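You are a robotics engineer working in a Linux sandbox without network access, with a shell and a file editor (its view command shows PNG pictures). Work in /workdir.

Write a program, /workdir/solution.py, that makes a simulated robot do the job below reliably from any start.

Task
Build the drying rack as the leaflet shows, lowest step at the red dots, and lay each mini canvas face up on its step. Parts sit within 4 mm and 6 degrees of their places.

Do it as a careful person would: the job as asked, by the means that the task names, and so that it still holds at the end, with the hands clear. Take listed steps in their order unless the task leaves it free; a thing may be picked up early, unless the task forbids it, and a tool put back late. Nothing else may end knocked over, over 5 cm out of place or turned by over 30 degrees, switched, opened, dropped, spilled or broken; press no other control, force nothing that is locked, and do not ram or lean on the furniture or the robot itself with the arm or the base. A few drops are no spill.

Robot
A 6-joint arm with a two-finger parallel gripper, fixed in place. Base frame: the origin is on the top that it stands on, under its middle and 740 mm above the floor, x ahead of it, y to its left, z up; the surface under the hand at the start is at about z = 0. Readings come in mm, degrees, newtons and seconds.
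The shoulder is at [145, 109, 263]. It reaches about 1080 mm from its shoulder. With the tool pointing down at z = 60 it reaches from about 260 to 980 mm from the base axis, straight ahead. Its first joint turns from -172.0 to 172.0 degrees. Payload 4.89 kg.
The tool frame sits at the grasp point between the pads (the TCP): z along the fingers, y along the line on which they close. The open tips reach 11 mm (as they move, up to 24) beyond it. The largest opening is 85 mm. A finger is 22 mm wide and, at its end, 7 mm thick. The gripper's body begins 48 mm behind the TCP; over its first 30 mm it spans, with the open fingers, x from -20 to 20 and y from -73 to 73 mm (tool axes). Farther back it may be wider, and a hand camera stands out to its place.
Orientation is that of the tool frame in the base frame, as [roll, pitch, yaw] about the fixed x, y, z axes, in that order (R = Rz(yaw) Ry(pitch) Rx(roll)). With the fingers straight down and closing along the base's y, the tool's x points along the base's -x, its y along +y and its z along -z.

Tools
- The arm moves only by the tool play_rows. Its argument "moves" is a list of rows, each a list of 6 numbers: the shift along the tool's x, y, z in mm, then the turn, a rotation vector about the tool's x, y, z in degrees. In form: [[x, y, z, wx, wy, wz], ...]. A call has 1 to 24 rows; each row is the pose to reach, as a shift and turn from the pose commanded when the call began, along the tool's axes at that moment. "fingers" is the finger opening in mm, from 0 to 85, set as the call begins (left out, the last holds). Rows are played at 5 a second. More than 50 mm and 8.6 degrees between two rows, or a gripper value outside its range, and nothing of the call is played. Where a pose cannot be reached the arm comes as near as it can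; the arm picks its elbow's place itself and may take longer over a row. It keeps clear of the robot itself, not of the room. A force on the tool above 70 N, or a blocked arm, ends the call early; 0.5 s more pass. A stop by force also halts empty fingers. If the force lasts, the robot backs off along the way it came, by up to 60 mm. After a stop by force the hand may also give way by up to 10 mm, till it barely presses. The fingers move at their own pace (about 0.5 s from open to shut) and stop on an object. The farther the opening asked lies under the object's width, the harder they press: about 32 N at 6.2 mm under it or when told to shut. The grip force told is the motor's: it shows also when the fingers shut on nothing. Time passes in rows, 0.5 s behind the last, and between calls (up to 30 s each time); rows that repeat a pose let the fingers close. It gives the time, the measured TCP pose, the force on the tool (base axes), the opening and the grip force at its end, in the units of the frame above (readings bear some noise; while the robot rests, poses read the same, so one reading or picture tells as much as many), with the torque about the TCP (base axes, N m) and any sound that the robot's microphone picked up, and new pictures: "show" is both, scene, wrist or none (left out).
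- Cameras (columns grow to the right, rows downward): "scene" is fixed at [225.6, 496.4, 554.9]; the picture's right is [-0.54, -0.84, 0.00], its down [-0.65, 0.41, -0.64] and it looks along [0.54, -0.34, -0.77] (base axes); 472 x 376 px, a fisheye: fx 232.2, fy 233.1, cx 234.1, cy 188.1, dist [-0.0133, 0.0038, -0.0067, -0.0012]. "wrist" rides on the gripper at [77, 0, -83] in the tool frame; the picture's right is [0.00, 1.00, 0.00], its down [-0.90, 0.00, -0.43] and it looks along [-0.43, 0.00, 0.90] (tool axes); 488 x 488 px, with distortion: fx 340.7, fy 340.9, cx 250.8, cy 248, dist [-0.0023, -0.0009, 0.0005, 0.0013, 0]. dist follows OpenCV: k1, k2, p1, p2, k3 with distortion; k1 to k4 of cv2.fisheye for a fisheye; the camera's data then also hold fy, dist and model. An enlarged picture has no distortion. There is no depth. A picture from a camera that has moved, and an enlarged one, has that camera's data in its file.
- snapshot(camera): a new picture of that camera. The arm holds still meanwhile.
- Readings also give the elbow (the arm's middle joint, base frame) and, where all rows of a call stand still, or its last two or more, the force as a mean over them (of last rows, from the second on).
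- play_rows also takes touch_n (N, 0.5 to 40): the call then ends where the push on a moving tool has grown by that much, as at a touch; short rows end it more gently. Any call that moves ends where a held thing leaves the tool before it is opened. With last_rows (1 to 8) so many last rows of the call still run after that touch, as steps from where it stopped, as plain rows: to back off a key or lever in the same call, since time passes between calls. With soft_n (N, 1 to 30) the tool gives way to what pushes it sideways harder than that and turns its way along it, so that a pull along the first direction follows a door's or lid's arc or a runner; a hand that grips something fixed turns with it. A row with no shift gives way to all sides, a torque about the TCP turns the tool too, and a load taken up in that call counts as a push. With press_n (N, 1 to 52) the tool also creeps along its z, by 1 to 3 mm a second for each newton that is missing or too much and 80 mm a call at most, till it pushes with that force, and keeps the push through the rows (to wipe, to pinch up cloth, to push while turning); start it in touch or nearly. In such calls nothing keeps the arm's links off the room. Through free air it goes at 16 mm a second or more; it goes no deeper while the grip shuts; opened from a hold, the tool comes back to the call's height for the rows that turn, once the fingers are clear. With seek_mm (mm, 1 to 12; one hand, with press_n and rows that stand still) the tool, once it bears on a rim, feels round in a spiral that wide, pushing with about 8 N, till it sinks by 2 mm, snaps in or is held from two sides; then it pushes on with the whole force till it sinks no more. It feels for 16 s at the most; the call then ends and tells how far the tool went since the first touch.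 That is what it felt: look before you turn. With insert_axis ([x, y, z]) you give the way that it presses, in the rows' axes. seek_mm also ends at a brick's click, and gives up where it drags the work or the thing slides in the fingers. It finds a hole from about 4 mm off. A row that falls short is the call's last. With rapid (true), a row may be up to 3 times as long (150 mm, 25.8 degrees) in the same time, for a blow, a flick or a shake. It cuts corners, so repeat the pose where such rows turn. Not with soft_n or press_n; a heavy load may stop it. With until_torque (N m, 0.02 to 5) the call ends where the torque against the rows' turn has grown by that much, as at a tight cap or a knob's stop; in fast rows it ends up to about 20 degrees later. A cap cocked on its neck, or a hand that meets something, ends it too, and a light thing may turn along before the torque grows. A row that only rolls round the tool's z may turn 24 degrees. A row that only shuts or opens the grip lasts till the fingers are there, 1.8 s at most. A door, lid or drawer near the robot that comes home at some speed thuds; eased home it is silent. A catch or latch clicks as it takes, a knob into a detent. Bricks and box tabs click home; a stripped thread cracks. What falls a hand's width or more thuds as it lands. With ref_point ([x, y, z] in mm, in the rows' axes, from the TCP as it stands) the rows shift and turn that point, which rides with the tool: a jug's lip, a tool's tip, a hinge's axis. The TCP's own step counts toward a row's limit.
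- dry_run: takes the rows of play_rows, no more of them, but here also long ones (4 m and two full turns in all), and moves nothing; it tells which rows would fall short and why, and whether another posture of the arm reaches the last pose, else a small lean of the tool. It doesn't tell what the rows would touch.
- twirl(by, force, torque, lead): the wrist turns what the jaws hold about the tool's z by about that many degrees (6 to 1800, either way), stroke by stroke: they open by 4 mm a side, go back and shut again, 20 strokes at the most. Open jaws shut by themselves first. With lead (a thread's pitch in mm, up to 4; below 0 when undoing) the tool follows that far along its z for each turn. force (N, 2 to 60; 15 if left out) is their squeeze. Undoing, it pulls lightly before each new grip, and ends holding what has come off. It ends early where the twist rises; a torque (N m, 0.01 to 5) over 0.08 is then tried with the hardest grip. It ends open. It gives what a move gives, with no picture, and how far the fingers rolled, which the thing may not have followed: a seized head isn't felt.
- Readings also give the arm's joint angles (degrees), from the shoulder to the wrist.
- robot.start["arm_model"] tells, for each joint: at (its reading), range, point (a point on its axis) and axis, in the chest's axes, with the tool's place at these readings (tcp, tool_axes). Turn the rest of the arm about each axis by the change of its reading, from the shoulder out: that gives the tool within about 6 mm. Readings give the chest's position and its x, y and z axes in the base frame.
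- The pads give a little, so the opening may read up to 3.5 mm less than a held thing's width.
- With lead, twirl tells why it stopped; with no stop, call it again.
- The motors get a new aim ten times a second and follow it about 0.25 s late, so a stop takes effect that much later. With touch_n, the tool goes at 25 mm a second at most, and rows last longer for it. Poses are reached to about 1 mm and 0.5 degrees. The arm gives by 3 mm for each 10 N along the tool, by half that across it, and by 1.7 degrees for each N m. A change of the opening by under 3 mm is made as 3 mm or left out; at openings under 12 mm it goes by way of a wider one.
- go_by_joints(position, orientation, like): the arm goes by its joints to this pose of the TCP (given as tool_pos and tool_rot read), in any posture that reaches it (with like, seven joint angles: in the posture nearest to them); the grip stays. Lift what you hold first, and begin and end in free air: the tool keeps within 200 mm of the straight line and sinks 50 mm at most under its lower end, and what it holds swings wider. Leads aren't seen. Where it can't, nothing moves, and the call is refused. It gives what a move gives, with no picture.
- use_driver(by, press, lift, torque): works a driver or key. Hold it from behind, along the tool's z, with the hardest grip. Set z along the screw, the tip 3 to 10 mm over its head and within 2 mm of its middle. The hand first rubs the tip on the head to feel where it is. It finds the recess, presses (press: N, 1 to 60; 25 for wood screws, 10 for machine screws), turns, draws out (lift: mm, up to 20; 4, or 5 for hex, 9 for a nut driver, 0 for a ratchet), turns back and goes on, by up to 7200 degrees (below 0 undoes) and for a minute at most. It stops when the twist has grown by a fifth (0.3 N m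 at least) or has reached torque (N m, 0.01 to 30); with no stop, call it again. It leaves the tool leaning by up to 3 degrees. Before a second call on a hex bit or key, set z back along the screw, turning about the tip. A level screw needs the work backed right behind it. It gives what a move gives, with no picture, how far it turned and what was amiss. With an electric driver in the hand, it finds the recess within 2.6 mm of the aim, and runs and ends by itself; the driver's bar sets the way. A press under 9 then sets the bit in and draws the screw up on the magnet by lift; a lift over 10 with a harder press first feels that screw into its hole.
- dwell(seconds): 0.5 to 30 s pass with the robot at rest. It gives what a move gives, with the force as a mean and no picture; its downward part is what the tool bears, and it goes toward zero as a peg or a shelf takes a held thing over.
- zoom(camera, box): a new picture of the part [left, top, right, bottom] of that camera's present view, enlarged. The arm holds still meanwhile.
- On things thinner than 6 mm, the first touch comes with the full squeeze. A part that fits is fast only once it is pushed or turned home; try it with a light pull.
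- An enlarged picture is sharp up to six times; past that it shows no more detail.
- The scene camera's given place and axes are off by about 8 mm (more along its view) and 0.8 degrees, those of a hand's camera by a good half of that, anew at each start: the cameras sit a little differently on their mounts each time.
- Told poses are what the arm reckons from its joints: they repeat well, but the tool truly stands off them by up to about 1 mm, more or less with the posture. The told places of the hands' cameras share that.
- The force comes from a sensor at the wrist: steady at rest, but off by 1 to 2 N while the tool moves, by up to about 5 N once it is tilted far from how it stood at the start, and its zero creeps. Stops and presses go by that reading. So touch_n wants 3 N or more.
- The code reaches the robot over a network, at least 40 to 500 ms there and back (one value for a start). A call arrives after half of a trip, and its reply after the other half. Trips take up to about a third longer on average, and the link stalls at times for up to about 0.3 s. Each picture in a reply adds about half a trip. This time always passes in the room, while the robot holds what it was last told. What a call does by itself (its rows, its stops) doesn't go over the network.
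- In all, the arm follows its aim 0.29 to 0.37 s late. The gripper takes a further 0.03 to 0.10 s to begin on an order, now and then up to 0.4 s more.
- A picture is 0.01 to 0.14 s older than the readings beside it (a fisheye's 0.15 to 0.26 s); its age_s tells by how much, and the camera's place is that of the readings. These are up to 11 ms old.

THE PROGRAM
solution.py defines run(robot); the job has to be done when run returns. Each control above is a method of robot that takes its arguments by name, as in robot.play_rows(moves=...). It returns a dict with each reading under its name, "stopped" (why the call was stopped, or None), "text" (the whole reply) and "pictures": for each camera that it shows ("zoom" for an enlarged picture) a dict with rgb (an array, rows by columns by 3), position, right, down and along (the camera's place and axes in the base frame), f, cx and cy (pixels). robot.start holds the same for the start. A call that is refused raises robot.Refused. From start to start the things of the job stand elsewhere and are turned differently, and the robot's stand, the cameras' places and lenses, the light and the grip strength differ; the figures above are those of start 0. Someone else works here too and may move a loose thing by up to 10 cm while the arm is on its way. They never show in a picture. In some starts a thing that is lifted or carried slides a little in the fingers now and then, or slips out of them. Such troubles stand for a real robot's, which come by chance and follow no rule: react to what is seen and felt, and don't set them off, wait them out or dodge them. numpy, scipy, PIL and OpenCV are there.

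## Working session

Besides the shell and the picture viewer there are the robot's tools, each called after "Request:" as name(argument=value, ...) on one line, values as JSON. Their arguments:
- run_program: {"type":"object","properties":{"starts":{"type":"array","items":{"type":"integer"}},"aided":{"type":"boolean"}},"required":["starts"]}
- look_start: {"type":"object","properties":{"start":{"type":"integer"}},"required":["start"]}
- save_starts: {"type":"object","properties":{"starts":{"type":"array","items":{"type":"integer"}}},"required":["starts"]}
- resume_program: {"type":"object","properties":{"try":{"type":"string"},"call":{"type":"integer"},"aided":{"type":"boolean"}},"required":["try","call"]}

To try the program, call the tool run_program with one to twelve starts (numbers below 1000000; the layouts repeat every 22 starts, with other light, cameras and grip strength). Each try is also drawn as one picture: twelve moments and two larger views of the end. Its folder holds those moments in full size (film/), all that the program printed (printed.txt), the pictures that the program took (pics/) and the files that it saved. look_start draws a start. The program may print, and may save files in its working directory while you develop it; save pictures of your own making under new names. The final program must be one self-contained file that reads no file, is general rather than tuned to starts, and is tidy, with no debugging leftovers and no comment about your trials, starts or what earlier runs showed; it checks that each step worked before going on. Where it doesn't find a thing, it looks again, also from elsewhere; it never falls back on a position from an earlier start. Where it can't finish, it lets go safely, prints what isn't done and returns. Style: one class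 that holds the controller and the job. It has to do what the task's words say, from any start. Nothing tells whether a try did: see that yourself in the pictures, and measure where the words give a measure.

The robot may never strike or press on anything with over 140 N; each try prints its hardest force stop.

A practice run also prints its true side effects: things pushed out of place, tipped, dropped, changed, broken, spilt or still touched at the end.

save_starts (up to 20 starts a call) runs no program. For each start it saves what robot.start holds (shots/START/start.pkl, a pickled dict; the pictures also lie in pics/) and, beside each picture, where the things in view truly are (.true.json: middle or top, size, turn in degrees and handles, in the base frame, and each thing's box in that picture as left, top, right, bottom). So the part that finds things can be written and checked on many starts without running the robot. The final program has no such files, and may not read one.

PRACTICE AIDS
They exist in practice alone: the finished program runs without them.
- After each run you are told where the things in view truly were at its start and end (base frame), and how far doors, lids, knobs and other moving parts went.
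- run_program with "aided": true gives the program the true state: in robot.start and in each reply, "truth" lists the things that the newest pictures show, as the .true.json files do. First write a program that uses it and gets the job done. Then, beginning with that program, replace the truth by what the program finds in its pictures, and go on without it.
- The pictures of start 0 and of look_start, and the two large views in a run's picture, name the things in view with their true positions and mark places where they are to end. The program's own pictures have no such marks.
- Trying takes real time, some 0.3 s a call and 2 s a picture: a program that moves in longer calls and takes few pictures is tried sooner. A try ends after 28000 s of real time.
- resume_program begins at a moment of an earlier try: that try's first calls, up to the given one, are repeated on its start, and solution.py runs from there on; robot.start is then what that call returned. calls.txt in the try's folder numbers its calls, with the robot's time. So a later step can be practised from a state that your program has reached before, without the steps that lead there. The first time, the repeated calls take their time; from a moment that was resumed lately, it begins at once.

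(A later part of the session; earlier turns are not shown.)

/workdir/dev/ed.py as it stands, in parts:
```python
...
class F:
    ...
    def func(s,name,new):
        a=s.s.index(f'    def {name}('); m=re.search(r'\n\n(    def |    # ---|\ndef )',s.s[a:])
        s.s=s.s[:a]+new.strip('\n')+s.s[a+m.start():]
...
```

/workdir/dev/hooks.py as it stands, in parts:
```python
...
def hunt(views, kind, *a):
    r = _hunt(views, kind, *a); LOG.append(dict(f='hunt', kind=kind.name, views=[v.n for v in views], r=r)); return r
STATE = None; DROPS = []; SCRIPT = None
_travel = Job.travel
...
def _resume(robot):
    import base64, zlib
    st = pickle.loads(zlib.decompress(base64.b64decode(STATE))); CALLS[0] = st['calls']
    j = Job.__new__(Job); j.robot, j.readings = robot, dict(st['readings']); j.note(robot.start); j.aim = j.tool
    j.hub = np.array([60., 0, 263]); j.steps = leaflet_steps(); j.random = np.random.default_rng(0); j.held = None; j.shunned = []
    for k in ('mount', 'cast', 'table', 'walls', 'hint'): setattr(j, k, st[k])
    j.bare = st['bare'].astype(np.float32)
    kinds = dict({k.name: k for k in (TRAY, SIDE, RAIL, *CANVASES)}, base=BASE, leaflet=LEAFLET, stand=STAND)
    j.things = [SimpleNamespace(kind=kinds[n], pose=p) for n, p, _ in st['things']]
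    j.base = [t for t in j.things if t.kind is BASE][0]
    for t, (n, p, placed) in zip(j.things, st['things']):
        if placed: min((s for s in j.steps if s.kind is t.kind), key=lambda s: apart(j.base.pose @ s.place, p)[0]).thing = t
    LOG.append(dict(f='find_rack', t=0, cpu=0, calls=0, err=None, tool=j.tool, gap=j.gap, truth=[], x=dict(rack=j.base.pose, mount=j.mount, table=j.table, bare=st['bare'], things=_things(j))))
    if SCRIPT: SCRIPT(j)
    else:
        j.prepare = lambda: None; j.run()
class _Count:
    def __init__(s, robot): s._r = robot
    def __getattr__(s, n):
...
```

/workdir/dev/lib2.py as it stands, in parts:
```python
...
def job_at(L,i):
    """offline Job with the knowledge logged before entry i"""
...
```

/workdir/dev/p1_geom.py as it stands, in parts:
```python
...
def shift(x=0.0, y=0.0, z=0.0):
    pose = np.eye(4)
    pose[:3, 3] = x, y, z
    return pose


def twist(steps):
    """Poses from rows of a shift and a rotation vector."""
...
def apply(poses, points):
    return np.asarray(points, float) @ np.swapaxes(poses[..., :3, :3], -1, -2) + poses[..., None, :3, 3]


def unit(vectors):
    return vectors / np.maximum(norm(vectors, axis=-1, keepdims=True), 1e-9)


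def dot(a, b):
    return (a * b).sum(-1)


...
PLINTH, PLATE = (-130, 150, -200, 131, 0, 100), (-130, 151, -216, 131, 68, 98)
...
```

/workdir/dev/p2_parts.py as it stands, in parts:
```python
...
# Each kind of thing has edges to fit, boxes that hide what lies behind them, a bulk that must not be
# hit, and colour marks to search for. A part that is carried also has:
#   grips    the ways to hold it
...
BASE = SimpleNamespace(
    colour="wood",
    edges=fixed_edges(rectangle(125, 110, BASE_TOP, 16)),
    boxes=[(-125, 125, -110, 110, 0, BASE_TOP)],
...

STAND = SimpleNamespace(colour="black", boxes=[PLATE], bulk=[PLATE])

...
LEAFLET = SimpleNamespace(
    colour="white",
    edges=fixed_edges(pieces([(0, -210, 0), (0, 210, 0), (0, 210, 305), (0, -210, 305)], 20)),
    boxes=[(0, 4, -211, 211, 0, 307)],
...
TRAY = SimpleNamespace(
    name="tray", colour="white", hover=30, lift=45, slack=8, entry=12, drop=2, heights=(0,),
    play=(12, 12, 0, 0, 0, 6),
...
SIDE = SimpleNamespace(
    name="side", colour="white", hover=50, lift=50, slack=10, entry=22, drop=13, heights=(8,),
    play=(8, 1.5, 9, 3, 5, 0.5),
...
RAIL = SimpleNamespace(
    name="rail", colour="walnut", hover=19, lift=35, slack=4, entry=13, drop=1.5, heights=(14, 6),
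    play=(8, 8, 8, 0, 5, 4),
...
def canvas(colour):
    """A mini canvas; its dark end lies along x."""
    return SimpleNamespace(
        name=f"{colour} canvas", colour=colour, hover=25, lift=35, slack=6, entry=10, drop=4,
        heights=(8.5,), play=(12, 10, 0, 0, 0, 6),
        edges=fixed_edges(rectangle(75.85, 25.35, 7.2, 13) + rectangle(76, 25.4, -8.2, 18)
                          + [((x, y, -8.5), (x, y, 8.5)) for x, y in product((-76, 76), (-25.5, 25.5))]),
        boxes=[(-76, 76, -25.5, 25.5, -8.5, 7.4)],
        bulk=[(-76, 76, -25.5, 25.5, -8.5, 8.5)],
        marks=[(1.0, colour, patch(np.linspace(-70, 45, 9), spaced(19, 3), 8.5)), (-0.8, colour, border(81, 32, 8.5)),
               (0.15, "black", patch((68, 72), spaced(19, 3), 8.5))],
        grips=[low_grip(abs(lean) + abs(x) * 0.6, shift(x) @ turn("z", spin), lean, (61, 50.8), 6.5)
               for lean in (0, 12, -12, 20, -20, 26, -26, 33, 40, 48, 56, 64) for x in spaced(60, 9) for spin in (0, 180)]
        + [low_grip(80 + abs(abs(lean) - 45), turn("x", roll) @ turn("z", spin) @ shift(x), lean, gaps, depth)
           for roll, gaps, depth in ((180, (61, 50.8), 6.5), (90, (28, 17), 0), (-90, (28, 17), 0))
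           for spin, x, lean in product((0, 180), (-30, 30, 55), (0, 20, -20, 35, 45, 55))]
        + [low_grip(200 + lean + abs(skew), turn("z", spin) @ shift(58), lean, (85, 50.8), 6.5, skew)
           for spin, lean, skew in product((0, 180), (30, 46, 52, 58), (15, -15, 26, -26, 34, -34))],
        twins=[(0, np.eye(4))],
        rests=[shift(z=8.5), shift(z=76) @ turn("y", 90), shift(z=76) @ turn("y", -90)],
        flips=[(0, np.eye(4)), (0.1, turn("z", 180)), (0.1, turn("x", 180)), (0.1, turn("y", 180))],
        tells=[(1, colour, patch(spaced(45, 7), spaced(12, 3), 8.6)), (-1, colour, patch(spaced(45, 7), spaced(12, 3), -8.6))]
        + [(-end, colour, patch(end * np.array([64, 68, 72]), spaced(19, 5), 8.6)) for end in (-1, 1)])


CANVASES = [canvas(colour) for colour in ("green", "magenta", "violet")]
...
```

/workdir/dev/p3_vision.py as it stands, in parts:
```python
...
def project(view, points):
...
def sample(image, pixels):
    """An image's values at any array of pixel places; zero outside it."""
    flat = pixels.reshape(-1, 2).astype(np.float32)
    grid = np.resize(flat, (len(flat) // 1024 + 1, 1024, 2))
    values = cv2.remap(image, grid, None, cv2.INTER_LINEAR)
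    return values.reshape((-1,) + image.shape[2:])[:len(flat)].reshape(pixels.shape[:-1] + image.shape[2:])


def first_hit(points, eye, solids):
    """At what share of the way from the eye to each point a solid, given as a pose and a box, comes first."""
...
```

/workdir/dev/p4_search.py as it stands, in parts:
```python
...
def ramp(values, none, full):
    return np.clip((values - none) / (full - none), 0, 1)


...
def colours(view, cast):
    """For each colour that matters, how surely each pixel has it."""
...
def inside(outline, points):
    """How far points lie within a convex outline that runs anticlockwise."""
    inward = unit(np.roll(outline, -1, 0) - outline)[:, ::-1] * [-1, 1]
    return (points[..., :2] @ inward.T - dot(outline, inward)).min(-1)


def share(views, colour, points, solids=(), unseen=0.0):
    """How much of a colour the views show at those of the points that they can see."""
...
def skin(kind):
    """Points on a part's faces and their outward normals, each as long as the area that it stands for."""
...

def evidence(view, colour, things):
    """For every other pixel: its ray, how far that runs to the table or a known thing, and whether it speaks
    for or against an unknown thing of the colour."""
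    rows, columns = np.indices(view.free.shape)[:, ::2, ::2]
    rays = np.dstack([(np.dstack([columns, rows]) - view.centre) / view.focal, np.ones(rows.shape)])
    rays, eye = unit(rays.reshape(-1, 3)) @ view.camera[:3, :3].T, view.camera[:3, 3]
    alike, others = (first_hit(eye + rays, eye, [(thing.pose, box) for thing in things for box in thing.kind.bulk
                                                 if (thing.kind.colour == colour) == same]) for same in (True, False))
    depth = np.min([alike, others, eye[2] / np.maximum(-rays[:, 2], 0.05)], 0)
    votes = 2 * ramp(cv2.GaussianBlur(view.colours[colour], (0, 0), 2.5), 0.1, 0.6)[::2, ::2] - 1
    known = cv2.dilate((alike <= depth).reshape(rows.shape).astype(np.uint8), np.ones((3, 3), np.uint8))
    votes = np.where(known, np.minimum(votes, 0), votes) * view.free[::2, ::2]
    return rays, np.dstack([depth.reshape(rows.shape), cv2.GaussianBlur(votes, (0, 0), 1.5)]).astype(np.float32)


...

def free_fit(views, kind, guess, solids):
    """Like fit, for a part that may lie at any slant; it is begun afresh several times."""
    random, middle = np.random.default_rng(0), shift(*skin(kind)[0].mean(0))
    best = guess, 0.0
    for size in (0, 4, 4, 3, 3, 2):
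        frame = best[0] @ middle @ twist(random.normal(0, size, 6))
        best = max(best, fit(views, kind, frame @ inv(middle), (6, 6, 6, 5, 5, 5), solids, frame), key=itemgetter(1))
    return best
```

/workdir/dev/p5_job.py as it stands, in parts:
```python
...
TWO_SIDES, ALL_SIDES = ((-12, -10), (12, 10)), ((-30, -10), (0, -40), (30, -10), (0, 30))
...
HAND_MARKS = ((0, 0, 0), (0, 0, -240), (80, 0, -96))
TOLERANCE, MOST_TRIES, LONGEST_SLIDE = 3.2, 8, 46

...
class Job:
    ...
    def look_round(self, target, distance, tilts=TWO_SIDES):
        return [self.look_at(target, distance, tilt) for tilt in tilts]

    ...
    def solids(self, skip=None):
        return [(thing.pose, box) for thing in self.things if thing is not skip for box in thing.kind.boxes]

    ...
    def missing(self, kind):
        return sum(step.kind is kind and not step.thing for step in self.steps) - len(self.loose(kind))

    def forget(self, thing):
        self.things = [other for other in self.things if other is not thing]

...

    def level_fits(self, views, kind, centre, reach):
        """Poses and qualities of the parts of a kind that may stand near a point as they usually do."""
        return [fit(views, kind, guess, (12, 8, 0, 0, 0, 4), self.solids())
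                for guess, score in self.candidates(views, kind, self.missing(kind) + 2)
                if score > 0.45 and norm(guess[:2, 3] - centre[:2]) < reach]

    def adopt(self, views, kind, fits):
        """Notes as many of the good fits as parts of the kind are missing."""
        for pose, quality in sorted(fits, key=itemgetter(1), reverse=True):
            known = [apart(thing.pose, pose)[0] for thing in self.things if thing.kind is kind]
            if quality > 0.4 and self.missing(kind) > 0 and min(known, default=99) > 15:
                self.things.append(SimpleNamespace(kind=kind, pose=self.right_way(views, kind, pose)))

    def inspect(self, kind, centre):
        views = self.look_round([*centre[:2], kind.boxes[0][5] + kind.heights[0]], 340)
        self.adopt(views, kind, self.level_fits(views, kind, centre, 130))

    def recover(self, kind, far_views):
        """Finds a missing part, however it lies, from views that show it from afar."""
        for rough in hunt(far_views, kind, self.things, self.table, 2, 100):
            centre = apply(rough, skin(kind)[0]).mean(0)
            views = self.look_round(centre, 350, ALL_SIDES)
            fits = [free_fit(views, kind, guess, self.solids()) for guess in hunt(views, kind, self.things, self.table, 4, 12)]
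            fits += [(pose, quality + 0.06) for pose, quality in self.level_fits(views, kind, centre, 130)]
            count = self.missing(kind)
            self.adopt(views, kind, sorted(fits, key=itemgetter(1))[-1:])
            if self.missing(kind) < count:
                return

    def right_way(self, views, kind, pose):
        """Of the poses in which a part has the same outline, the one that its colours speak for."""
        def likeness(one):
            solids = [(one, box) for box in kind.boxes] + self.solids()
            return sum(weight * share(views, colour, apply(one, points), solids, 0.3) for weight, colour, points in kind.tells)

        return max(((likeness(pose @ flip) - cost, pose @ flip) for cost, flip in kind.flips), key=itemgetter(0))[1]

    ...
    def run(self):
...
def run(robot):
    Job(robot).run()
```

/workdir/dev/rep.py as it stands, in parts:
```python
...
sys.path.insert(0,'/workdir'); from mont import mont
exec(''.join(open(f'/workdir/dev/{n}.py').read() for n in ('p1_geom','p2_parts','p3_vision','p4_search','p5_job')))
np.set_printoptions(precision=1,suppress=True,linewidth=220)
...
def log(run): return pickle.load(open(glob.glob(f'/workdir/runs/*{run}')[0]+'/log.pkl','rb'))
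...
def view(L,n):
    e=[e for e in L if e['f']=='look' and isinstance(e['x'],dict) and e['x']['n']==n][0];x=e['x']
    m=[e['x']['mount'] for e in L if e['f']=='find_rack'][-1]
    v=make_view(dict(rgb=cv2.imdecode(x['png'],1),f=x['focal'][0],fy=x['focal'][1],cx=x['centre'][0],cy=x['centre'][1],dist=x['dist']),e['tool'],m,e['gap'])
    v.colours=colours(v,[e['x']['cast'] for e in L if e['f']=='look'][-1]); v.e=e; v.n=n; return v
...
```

View /tmp/m.png

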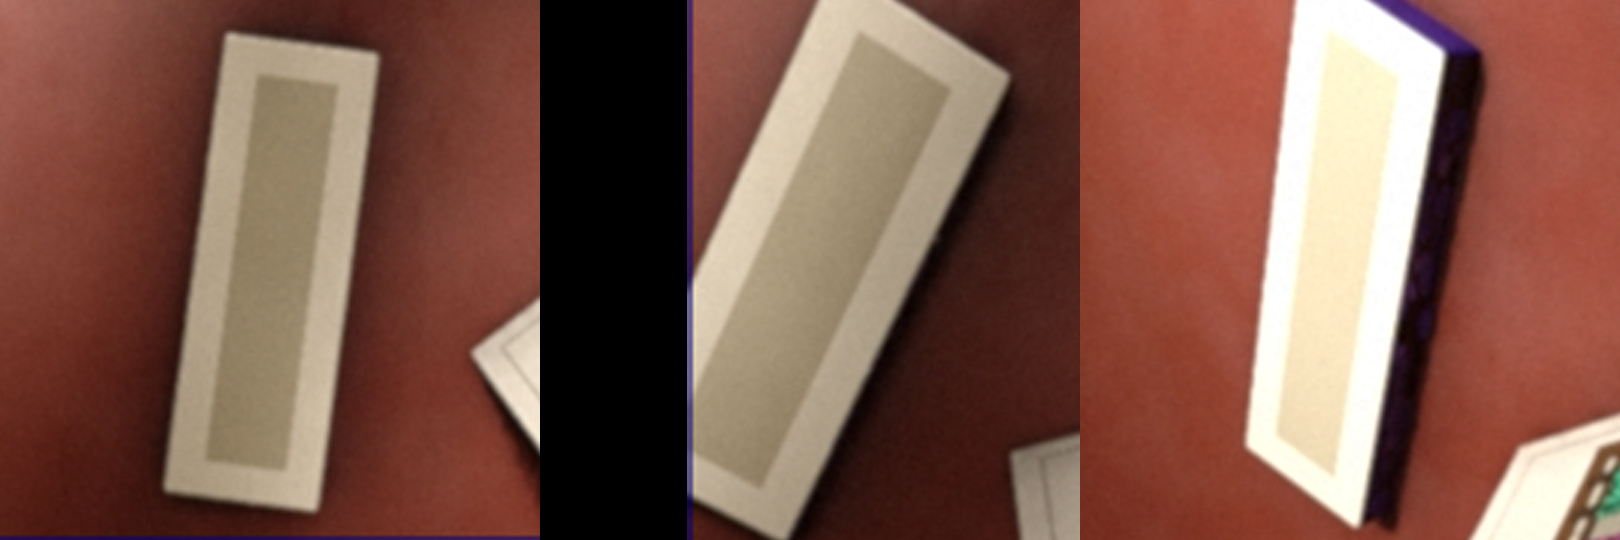

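```bash
cd /workdir && python3 - <<'E'
import sys; sys.path.insert(0,'dev'); from ed import F
with F('p2_parts') as f:
    f.rep('STAND = SimpleNamespace(colour="black", boxes=[PLATE], bulk=[PLATE])','MAST = (-104, -60, -189, -145, 98, 1500)\nSTAND = SimpleNamespace(shows=("white", "violet"), boxes=[PLATE], bulk=[PLATE, MAST])')
    f.rep('    colour="wood",\n','    shows=("walnut",),\n')
    f.rep('    colour="white",\n    edges','    shows=("white", "walnut", "green", "magenta", "violet"),\n    edges')
    f.rep('name="tray", colour="white",','name="tray", shows=("white",),')
    f.rep('name="side", colour="white",','name="side", shows=("white",),')
    f.rep('name="rail", colour="walnut",','name="rail", shows=("walnut",),')
    f.rep('colour=colour,','shows=(colour, "white"),')
    f.rep('# hit, and colour marks to search for. A part that is carried also has:','# hit, colour marks to search for, and the colours that it shows, that of its underside last.\n# A part that is carried also has:')
with F('p4_search') as f:
    a=f.s.index('def evidence('); b=f.s.index('def free_fit(')
    f.s=f.s[:a]+'''def evidence(view, kind, things):
    """For every other pixel of a view: its ray, how far that runs to the table or a known thing, and how it
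    speaks for or against the top and the underside of an unknown part of the kind."""
    rows, columns = np.indices(view.free.shape)[:, ::2, ::2]
    rays = np.dstack([(np.dstack([columns, rows]) - view.centre) / view.focal, np.ones(rows.shape)])
    rays, eye = unit(rays.reshape(-1, 3)) @ view.camera[:3, :3].T, view.camera[:3, 3]
    depths = [first_hit(eye + rays, eye, [(thing.pose, box) for box in thing.kind.bulk]) for thing in things]
    depths = np.reshape(depths + [eye[2] / np.maximum(-rays[:, 2], 0.05)], (-1,) + rows.shape)
    layers = [depths.min(0)]
    for colour in kind.shows[0], kind.shows[-1]:
        known = np.uint8([colour in thing.kind.shows for thing in things] + [False])[depths.argmin(0)]
        votes = 2 * ramp(cv2.GaussianBlur(view.colours[colour], (0, 0), 2.5), 0.1, 0.6)[::2, ::2] - 1
        votes = np.where(cv2.dilate(known, np.ones((3, 3), np.uint8)), np.minimum(votes, 0), votes)
        layers.append(cv2.GaussianBlur(votes * view.free[::2, ::2], (0, 0), 1.5))
    return SimpleNamespace(view=view, rays=rays, layers=np.dstack(layers).astype(np.float32))


def cover(clues, surface, poses):
    """For poses of a part's skin, the votes of the pixels that it covers in all views, and the most they could be."""
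    points, normals = surface
    places, facing = apply(poses, points), normals @ np.swapaxes(poses[:, :3, :3], 1, 2)
    total = most = 0
    for clue in clues:
        to_eye = clue.view.camera[:3, 3] - places
        distance = norm(to_eye, axis=-1)
        depth, top, under = np.moveaxis(sample(clue.layers, project(clue.view, places) / 2), -1, 0)
        areas = np.maximum(dot(facing, to_eye), 0) / distance ** 3
        total += (areas * np.where(normals[:, 2] < 0, under, top) * (distance < depth + 4)).sum(1)
        most += areas.sum(1)
    return total - abs(total) * np.clip(-places[..., 2].min(1) / 40, 0, 1), most


def hunt(clues, kind, outline, distinct):
    """Likely poses of a part that may lie anyhow, best first and distinct by so many millimetres."""
    random = np.random.default_rng(0)
    points, normals = skin(kind)
    surface, seeds = (points - points.mean(0), normals), []
    for clue in clues:
        depth, top, under = clue.layers.reshape(-1, 3).T
        places = clue.view.camera[:3, 3] + clue.rays * (depth - 160 * random.random(len(depth)) ** 2)[:, None]
        seeds += list(places[(np.maximum(top, under) > 0.5) & (inside(outline, places) > 0)])
    if not seeds:
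        return []
    turns = np.c_[90 * random.integers(4, size=12000) + random.normal(0, 15, 12000),
                  random.normal(0, 15, 12000) + random.choice([0, 0, 0, 90], 12000), random.uniform(0, 360, 12000)]
    poses = twist(np.c_[random.choice(seeds, 12000), Rotation.from_euler("xyz", turns, True).as_rotvec(True)])
    scores = np.concatenate([cover(clues, surface, some)[0] for some in np.split(poses, 6)])
    for keep, size in zip(np.geomspace(200, 24, 16).astype(int), np.geomspace(14, 1, 16)):
        steps = random.normal(0, size, (keep, 24, 6)) * (random.random((keep, 24, 6)) < 0.6) * (np.arange(24) > 0)[:, None]
        families = poses[np.argsort(-scores)[:keep], None] @ twist(steps.reshape(-1, 6)).reshape(keep, 24, 4, 4)
        trials = cover(clues, surface, families.reshape(-1, 4, 4))[0].reshape(keep, 24)
        poses, scores = families[np.arange(keep), trials.argmax(1)], trials.max(1)
    found = []
    for pose in poses[np.argsort(-scores)] @ shift(*-points.mean(0)):
        twins = [other @ flip for other in found for _, flip in kind.flips]
        if plausible(clues, kind, pose) and all(norm(apply(pose - twin, points), axis=1).max() > distinct for twin in twins):
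            found.append(pose)
    return found


def plausible(clues, kind, pose):
    total, most = cover(clues, skin(kind), pose[None])
    return total[0] > 0.06 * most[0]


'''+f.s[b:]
with F('p5_job') as f:
    f.func('recover','''
    def recover(self, kind, far_views):
        """Finds a missing part, however it lies, from views that show it from afar."""
        count = self.missing(kind)
        for rough in hunt([evidence(view, kind, self.things) for view in far_views], kind, self.table, 120)[:3]:
            centre = apply(rough, skin(kind)[0]).mean(0)
            views = self.look_round(centre, 350, ALL_SIDES)
            clues = [evidence(view, kind, self.things) for view in views]
            fits = [free_fit(views, kind, guess, self.solids()) for guess in hunt(clues, kind, self.table, 12)[:4]]
            fits += [(pose, quality + 0.06) for pose, quality in self.level_fits(views, kind, centre)]
            fits = [(self.right_way(views, kind, pose), quality) for pose, quality in fits]
            self.adopt(views, kind, sorted((one for one in fits if plausible(clues, kind, one[0])), key=itemgetter(1))[-1:])
            if self.missing(kind) < count:
                return
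''')
    f.rep('def level_fits(self, views, kind, centre, reach):','def level_fits(self, views, kind, centre):')
    f.rep('centre[:2]) < reach]','centre[:2]) < 130]')
    f.rep('self.level_fits(views, kind, centre, 130))','self.level_fits(views, kind, centre))')
    f.rep('solids, 0.3) for','solids, 0.15) for')
    f.rep('3.2, 8, 46','3.2, 10, 46')
with F('hooks') as f:
    f.rep("views=[v.n for v in views], r=r)); return r\nSTATE","views=[v.view.n for v in views], r=r[:4])); return r\nSTATE")
    f.rep("j.prepare = lambda: None; j.run()","j.prepare = lambda: None\n        if j.steps[0].thing: j.make_room = lambda: None\n        j.run()")
E
cat > /tmp/a.py <<'E'
exec(open('/workdir/dev/lib2.py').read())
import time
L=log('023_start17'); j=job_at(L,200); j.things=[t for t in j.things if t.kind is not CANVASES[2]]; K=CANVASES[2]
print([(i,e['views']) for i,e in enumerate(L) if e['f']=='hunt'][6:])
for ns in ((24,25),(30,31,32,33),(35,36),(37,38,39,40),(41,42,43,44,45,46)):
    vs=[view(L,n) for n in ns]; t0=time.time(); cl=[evidence(v,K,j.things) for v in vs]; t1=time.time(); H=hunt(cl,K,j.table,12 if len(ns)==4 else 120)
    print(ns,'%.1f %.1f'%(t1-t0,time.time()-t1))
    for h in H[:3]:
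        p,q=free_fit(vs,K,h,j.solids()); p=j.right_way(vs,K,p); c=cover(cl,skin(K),np.array([h,p]))
        print('  ',h[:3,3],h[:3,2],p[:3,3],p[:3,2],'q%.2f'%q,100*c[0]/c[1])
# review check of right_way on old data
n=bad=0
for d in sorted(glob.glob('/workdir/runs/018*')):
    L=log(d.split('/')[-1]); last=[i for i,e in enumerate(L) if e['f']=='review'][-1]; j=job_at(L,last+1)
    vs=[view(L,e['x']['n']) for e in L[:last] if e['f']=='look' and 0]+[view(L,k) for k in L[last-1]['views']]
    out=[]
    for t in list(j.things):
        if getattr(t.kind,'tells',0) and t.pose[2,3]>50:
            j.forget(t); so=lambda one:[(one,b) for b in t.kind.boxes]+j.solids()
            out.append([round(sum(w*share(vs,c,apply(t.pose@fl,p),so(t.pose@fl),.15) for w,c,p in t.kind.tells)-co,2) for co,fl in t.kind.flips][:3]); j.things.append(t)
    print(d[-7:],np.array(out).ravel()*100,'base q',np.round([e['q']*100 for e in L if e['f']=='fit' and e['kind']=='other' and e['spread'][0]==4][-4:]))
E
python3 /tmp/a.py
```

```text
Traceback (most recent call last):
  File "/tmp/a.py", line 1, in <module>
    exec(open('/workdir/dev/lib2.py').read())
    ~~~~^^^^^^^^^^^^^^^^^^^^^^^^^^^^^^^^^^^^^
  File "<string>", line 1, in <module>
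  File "<string>", line 6, in <module>
AttributeError: 'types.SimpleNamespace' object has no attribute 'colour'
```

```bash
cd /workdir && ls && ls dev && wc -l dev/p*.py && cat dev/rep.py
```

```text
dev
dev_v1
mont.py
pics
runs
shots
solution.py
start0
tab.py
aided1.py
ba.py
build.sh
cal
cal0.npy
collect.py
collect_full.py
data.py
ed.py
events.py
hooks.py
lib.py
lib2.py
meas.py
mk.py
p1_geom.py
p2_parts.py
p3_vision.py
p4_search.py
p5_job.py
reach.py
rep.py
showlog.py
slips.py
t_cal.py
t_close.py
t_cls.py
t_col.py
t_dims.py
t_hand.py
t_leaf.py
t_leaf2.py
t_ov.py
t_search.py
t_stop.py
  202 dev/p1_geom.py
  213 dev/p2_parts.py
  183 dev/p3_vision.py
  209 dev/p4_search.py
  593 dev/p5_job.py
 1400 total
import sys,glob,pickle,re
sys.path.insert(0,'/workdir'); from mont import mont
exec(''.join(open(f'/workdir/dev/{n}.py').read() for n in ('p1_geom','p2_parts','p3_vision','p4_search','p5_job')))
np.set_printoptions(precision=1,suppress=True,linewidth=220)
KIND={k.name:k for k in (TRAY,SIDE,RAIL,*CANVASES)}
KEY={'tray':'drip tray','side':'stepped side','rail':'wooden rail',**{c.name:c.colour+' mini canvas' for c in CANVASES}}
def log(run): return pickle.load(open(glob.glob(f'/workdir/runs/*{run}')[0]+'/log.pkl','rb'))
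def tposes(e,name):
    out=[]
    for n,c,y,tilt,ft in e['truth']:
        if n==KEY[name]:
            out.append(shift(*c)@turn('z',y) if name=='rail' else shift(*c)@turn('z',y+180) if 'canvas' in n else shift(c[0],c[1],ft[0])@turn('z',y+90))
    return out
def terr(e,name,T):
    Ts=tposes(e,name)
    if not Ts: return '-'
    X=min((X@turn('z',f) for X in Ts for f in((0,180) if name in('rail','tray') else (0,))),key=lambda X:apart(X,T)[0]+20*norm(X[:3,0]-T[:3,0]))
    d=inv(X)@T; return '[%.1f %.1f %.1f p%.1f y%.1f]'%(*d[:3,3],-np.degrees(np.arcsin(d[2,0])),heading(d))
def view(L,n):
    e=[e for e in L if e['f']=='look' and isinstance(e['x'],dict) and e['x']['n']==n][0];x=e['x']
    m=[e['x']['mount'] for e in L if e['f']=='find_rack'][-1]
    v=make_view(dict(rgb=cv2.imdecode(x['png'],1),f=x['focal'][0],fy=x['focal'][1],cx=x['centre'][0],cy=x['centre'][1],dist=x['dist']),e['tool'],m,e['gap'])
    v.colours=colours(v,[e['x']['cast'] for e in L if e['f']=='look'][-1]); v.e=e; v.n=n; return v
def draw(v,items=(),k=2,solids=()):
    im=cv2.resize((v.rgb*(.5+.5*v.free[...,None])+(1-v.free[...,None])*[0,0,60]).clip(0,255).astype(np.uint8),None,fx=k,fy=k,interpolation=cv2.INTER_CUBIC)
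    for shape,pose,col in items:
        e=apply(pose,np.array(shape.edges(apply(inv(pose),[v.camera[:3,3]])[0]),float))
        ok=~hidden(e.mean(1),v.camera[:3,3],[*solids,*((pose,b) for b in shape.boxes)])
        for a,b in (project(v,e[ok])+.5)*k-.5:
            if min(a.min(),b.min())>-900: cv2.line(im,tuple((16*(a*.8+b*.2)).astype(int)),tuple((16*(b*.8+a*.2)).astype(int)),col,1,cv2.LINE_AA,4)
    return im
def detail(L,a=0,b=10**9):
    last=None
    for i,e in enumerate(L):
        f=e['f']
        if f=='look': last=e
        if not a<=i<b: continue
        if f=='fit':
            if e['kind']!='other' and tuple(e['spread'])!=(6,6,6,5,5,5): print(i,' fit',e['kind'],e['views'],'q%.2f'%e['q'],'moved',untwist(inv(e['guess'])@e['pose']),terr(last,e['kind'],e['pose']))
        elif f=='search': print(i,' search',e['colour'],e['views'][0],[round(s,2) for _,s in e['r']])
        elif f=='play':
            if e['stopped'] or 'touch_n' in e['x']['opt'] or 'fingers' in e['x']['opt']: print(i,' play',e['x']['opt'],'left',(e['tool']-e['x']['goal'])[:3,3],'gap',e['gap'],e['force'],(e['stopped'] or '')[:40],e['err'] or '')
        elif f=='reachable':
            if e['x'] is not True and L[i-1]['f']!='reachable': print(i,' short',e['x'] and e['x']['text'])
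        elif f=='plan' and e['x']['r']: print(i,'PLAN',e['x']['kind'],e['x']['r'][2],'grip',untwist(inv(DOWN)@e['x']['r'][0]),'to',untwist(e['x']['r'][1]),'cpu%.0f'%e['cpu'])
        elif f=='hunt': print(i,' hunt',e['views'],[apply(p,[(0,0,64*(e['kind']=='side'))])[0] for p in e['r']])
        elif f=='recover': print(i,'RECOVER cpu%.0f'%e['cpu'],e['err'] or '',[(apply(p,[(0,0,64*(n=='side'))])[0],'tilt %.0f yaw %.0f'%(np.degrees(np.arccos(p[2,2])),heading(p))) for n,p,pl in e['x']['things'] if n==e['x']['kind'] and not pl],'truth',[t[1:4] for t in e['truth'] if t[0]==KEY[e['x']['kind']]][:2])
        elif f in('seat','do','find_rack','inspect','slide_base') or e['err']: print(i,f.upper(),'t%.0f call %d cpu%.0f'%(e['t'],e['calls'],e['cpu']),e['err'] or '',*([e['x']['ok'],e['x']['left']] if f=='seat' and isinstance(e['x'],dict) else []))
BASES=[(310,67,0),(310,-133,0),(310,-333,0),(384,55,45),(313,125,45),(243,196,45),(267,-172,-45)]
def brief(run):
    L=log(run); out=[]; s=''
    for i,e in enumerate(L):
        f=e['f']
        if f=='find_rack' and e['x']['rack'] is not None:
            r=e['x']['rack']; b=min(BASES,key=lambda b:norm(r[:2,3]-b[:2])); out.append('rack%s %s'%(b,untwist(inv(shift(*b[:2])@turn('z',b[2]))@r)[[0,1,2,5]]))
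        elif f=='seat' and isinstance(e['x'],dict): s+=' z%.1f'%e['x']['left'][2]
        elif f=='feel_grip' and isinstance(e['x'],dict) and (L[i-1]['q']>L[i-2]['q']+.07 and apart(L[i-1]['guess'],L[i-1]['pose'])[0]>3 or max(L[i-2]['q'],L[i-1]['q'])<.4): s+=' (hand q%.2f/%.2f %s)'%(L[i-2]['q'],L[i-1]['q'],terr(e,e['x']['kind'],e['tool']@e['x']['grip']))
        elif f=='reachable' and e['x'] is not True: s+='!'
        elif f=='plan' and e['x']['r'] and not e['x']['r'][2]: s+=' staged'
        elif f=='recover': s+=' rec'
        elif f=='play' and 'touch_n' in e['x']['opt']: s+='.'
        elif f=='do':
            bad=e['err'] or not e['x']['ok']
            s=re.sub('!!+',lambda m:'!%d'%len(m[0]),s); out.append(e['x']['kind'][:4]+s+(' <<%d %s>>'%(i,(e['err'] or 'open')[9:70]) if bad else '')); s=''
    print(run,'t%.0f'%[e['t'] for e in L if 't' in e][-1],' | '.join(out))
if __name__=='__main__':
    if sys.argv[1]=='b':
        for d in sorted(glob.glob(f'/workdir/runs/{sys.argv[2]}*')): brief(d.split('/')[-1])
    else: detail(log(sys.argv[1]),*map(int,sys.argv[2:]))
```

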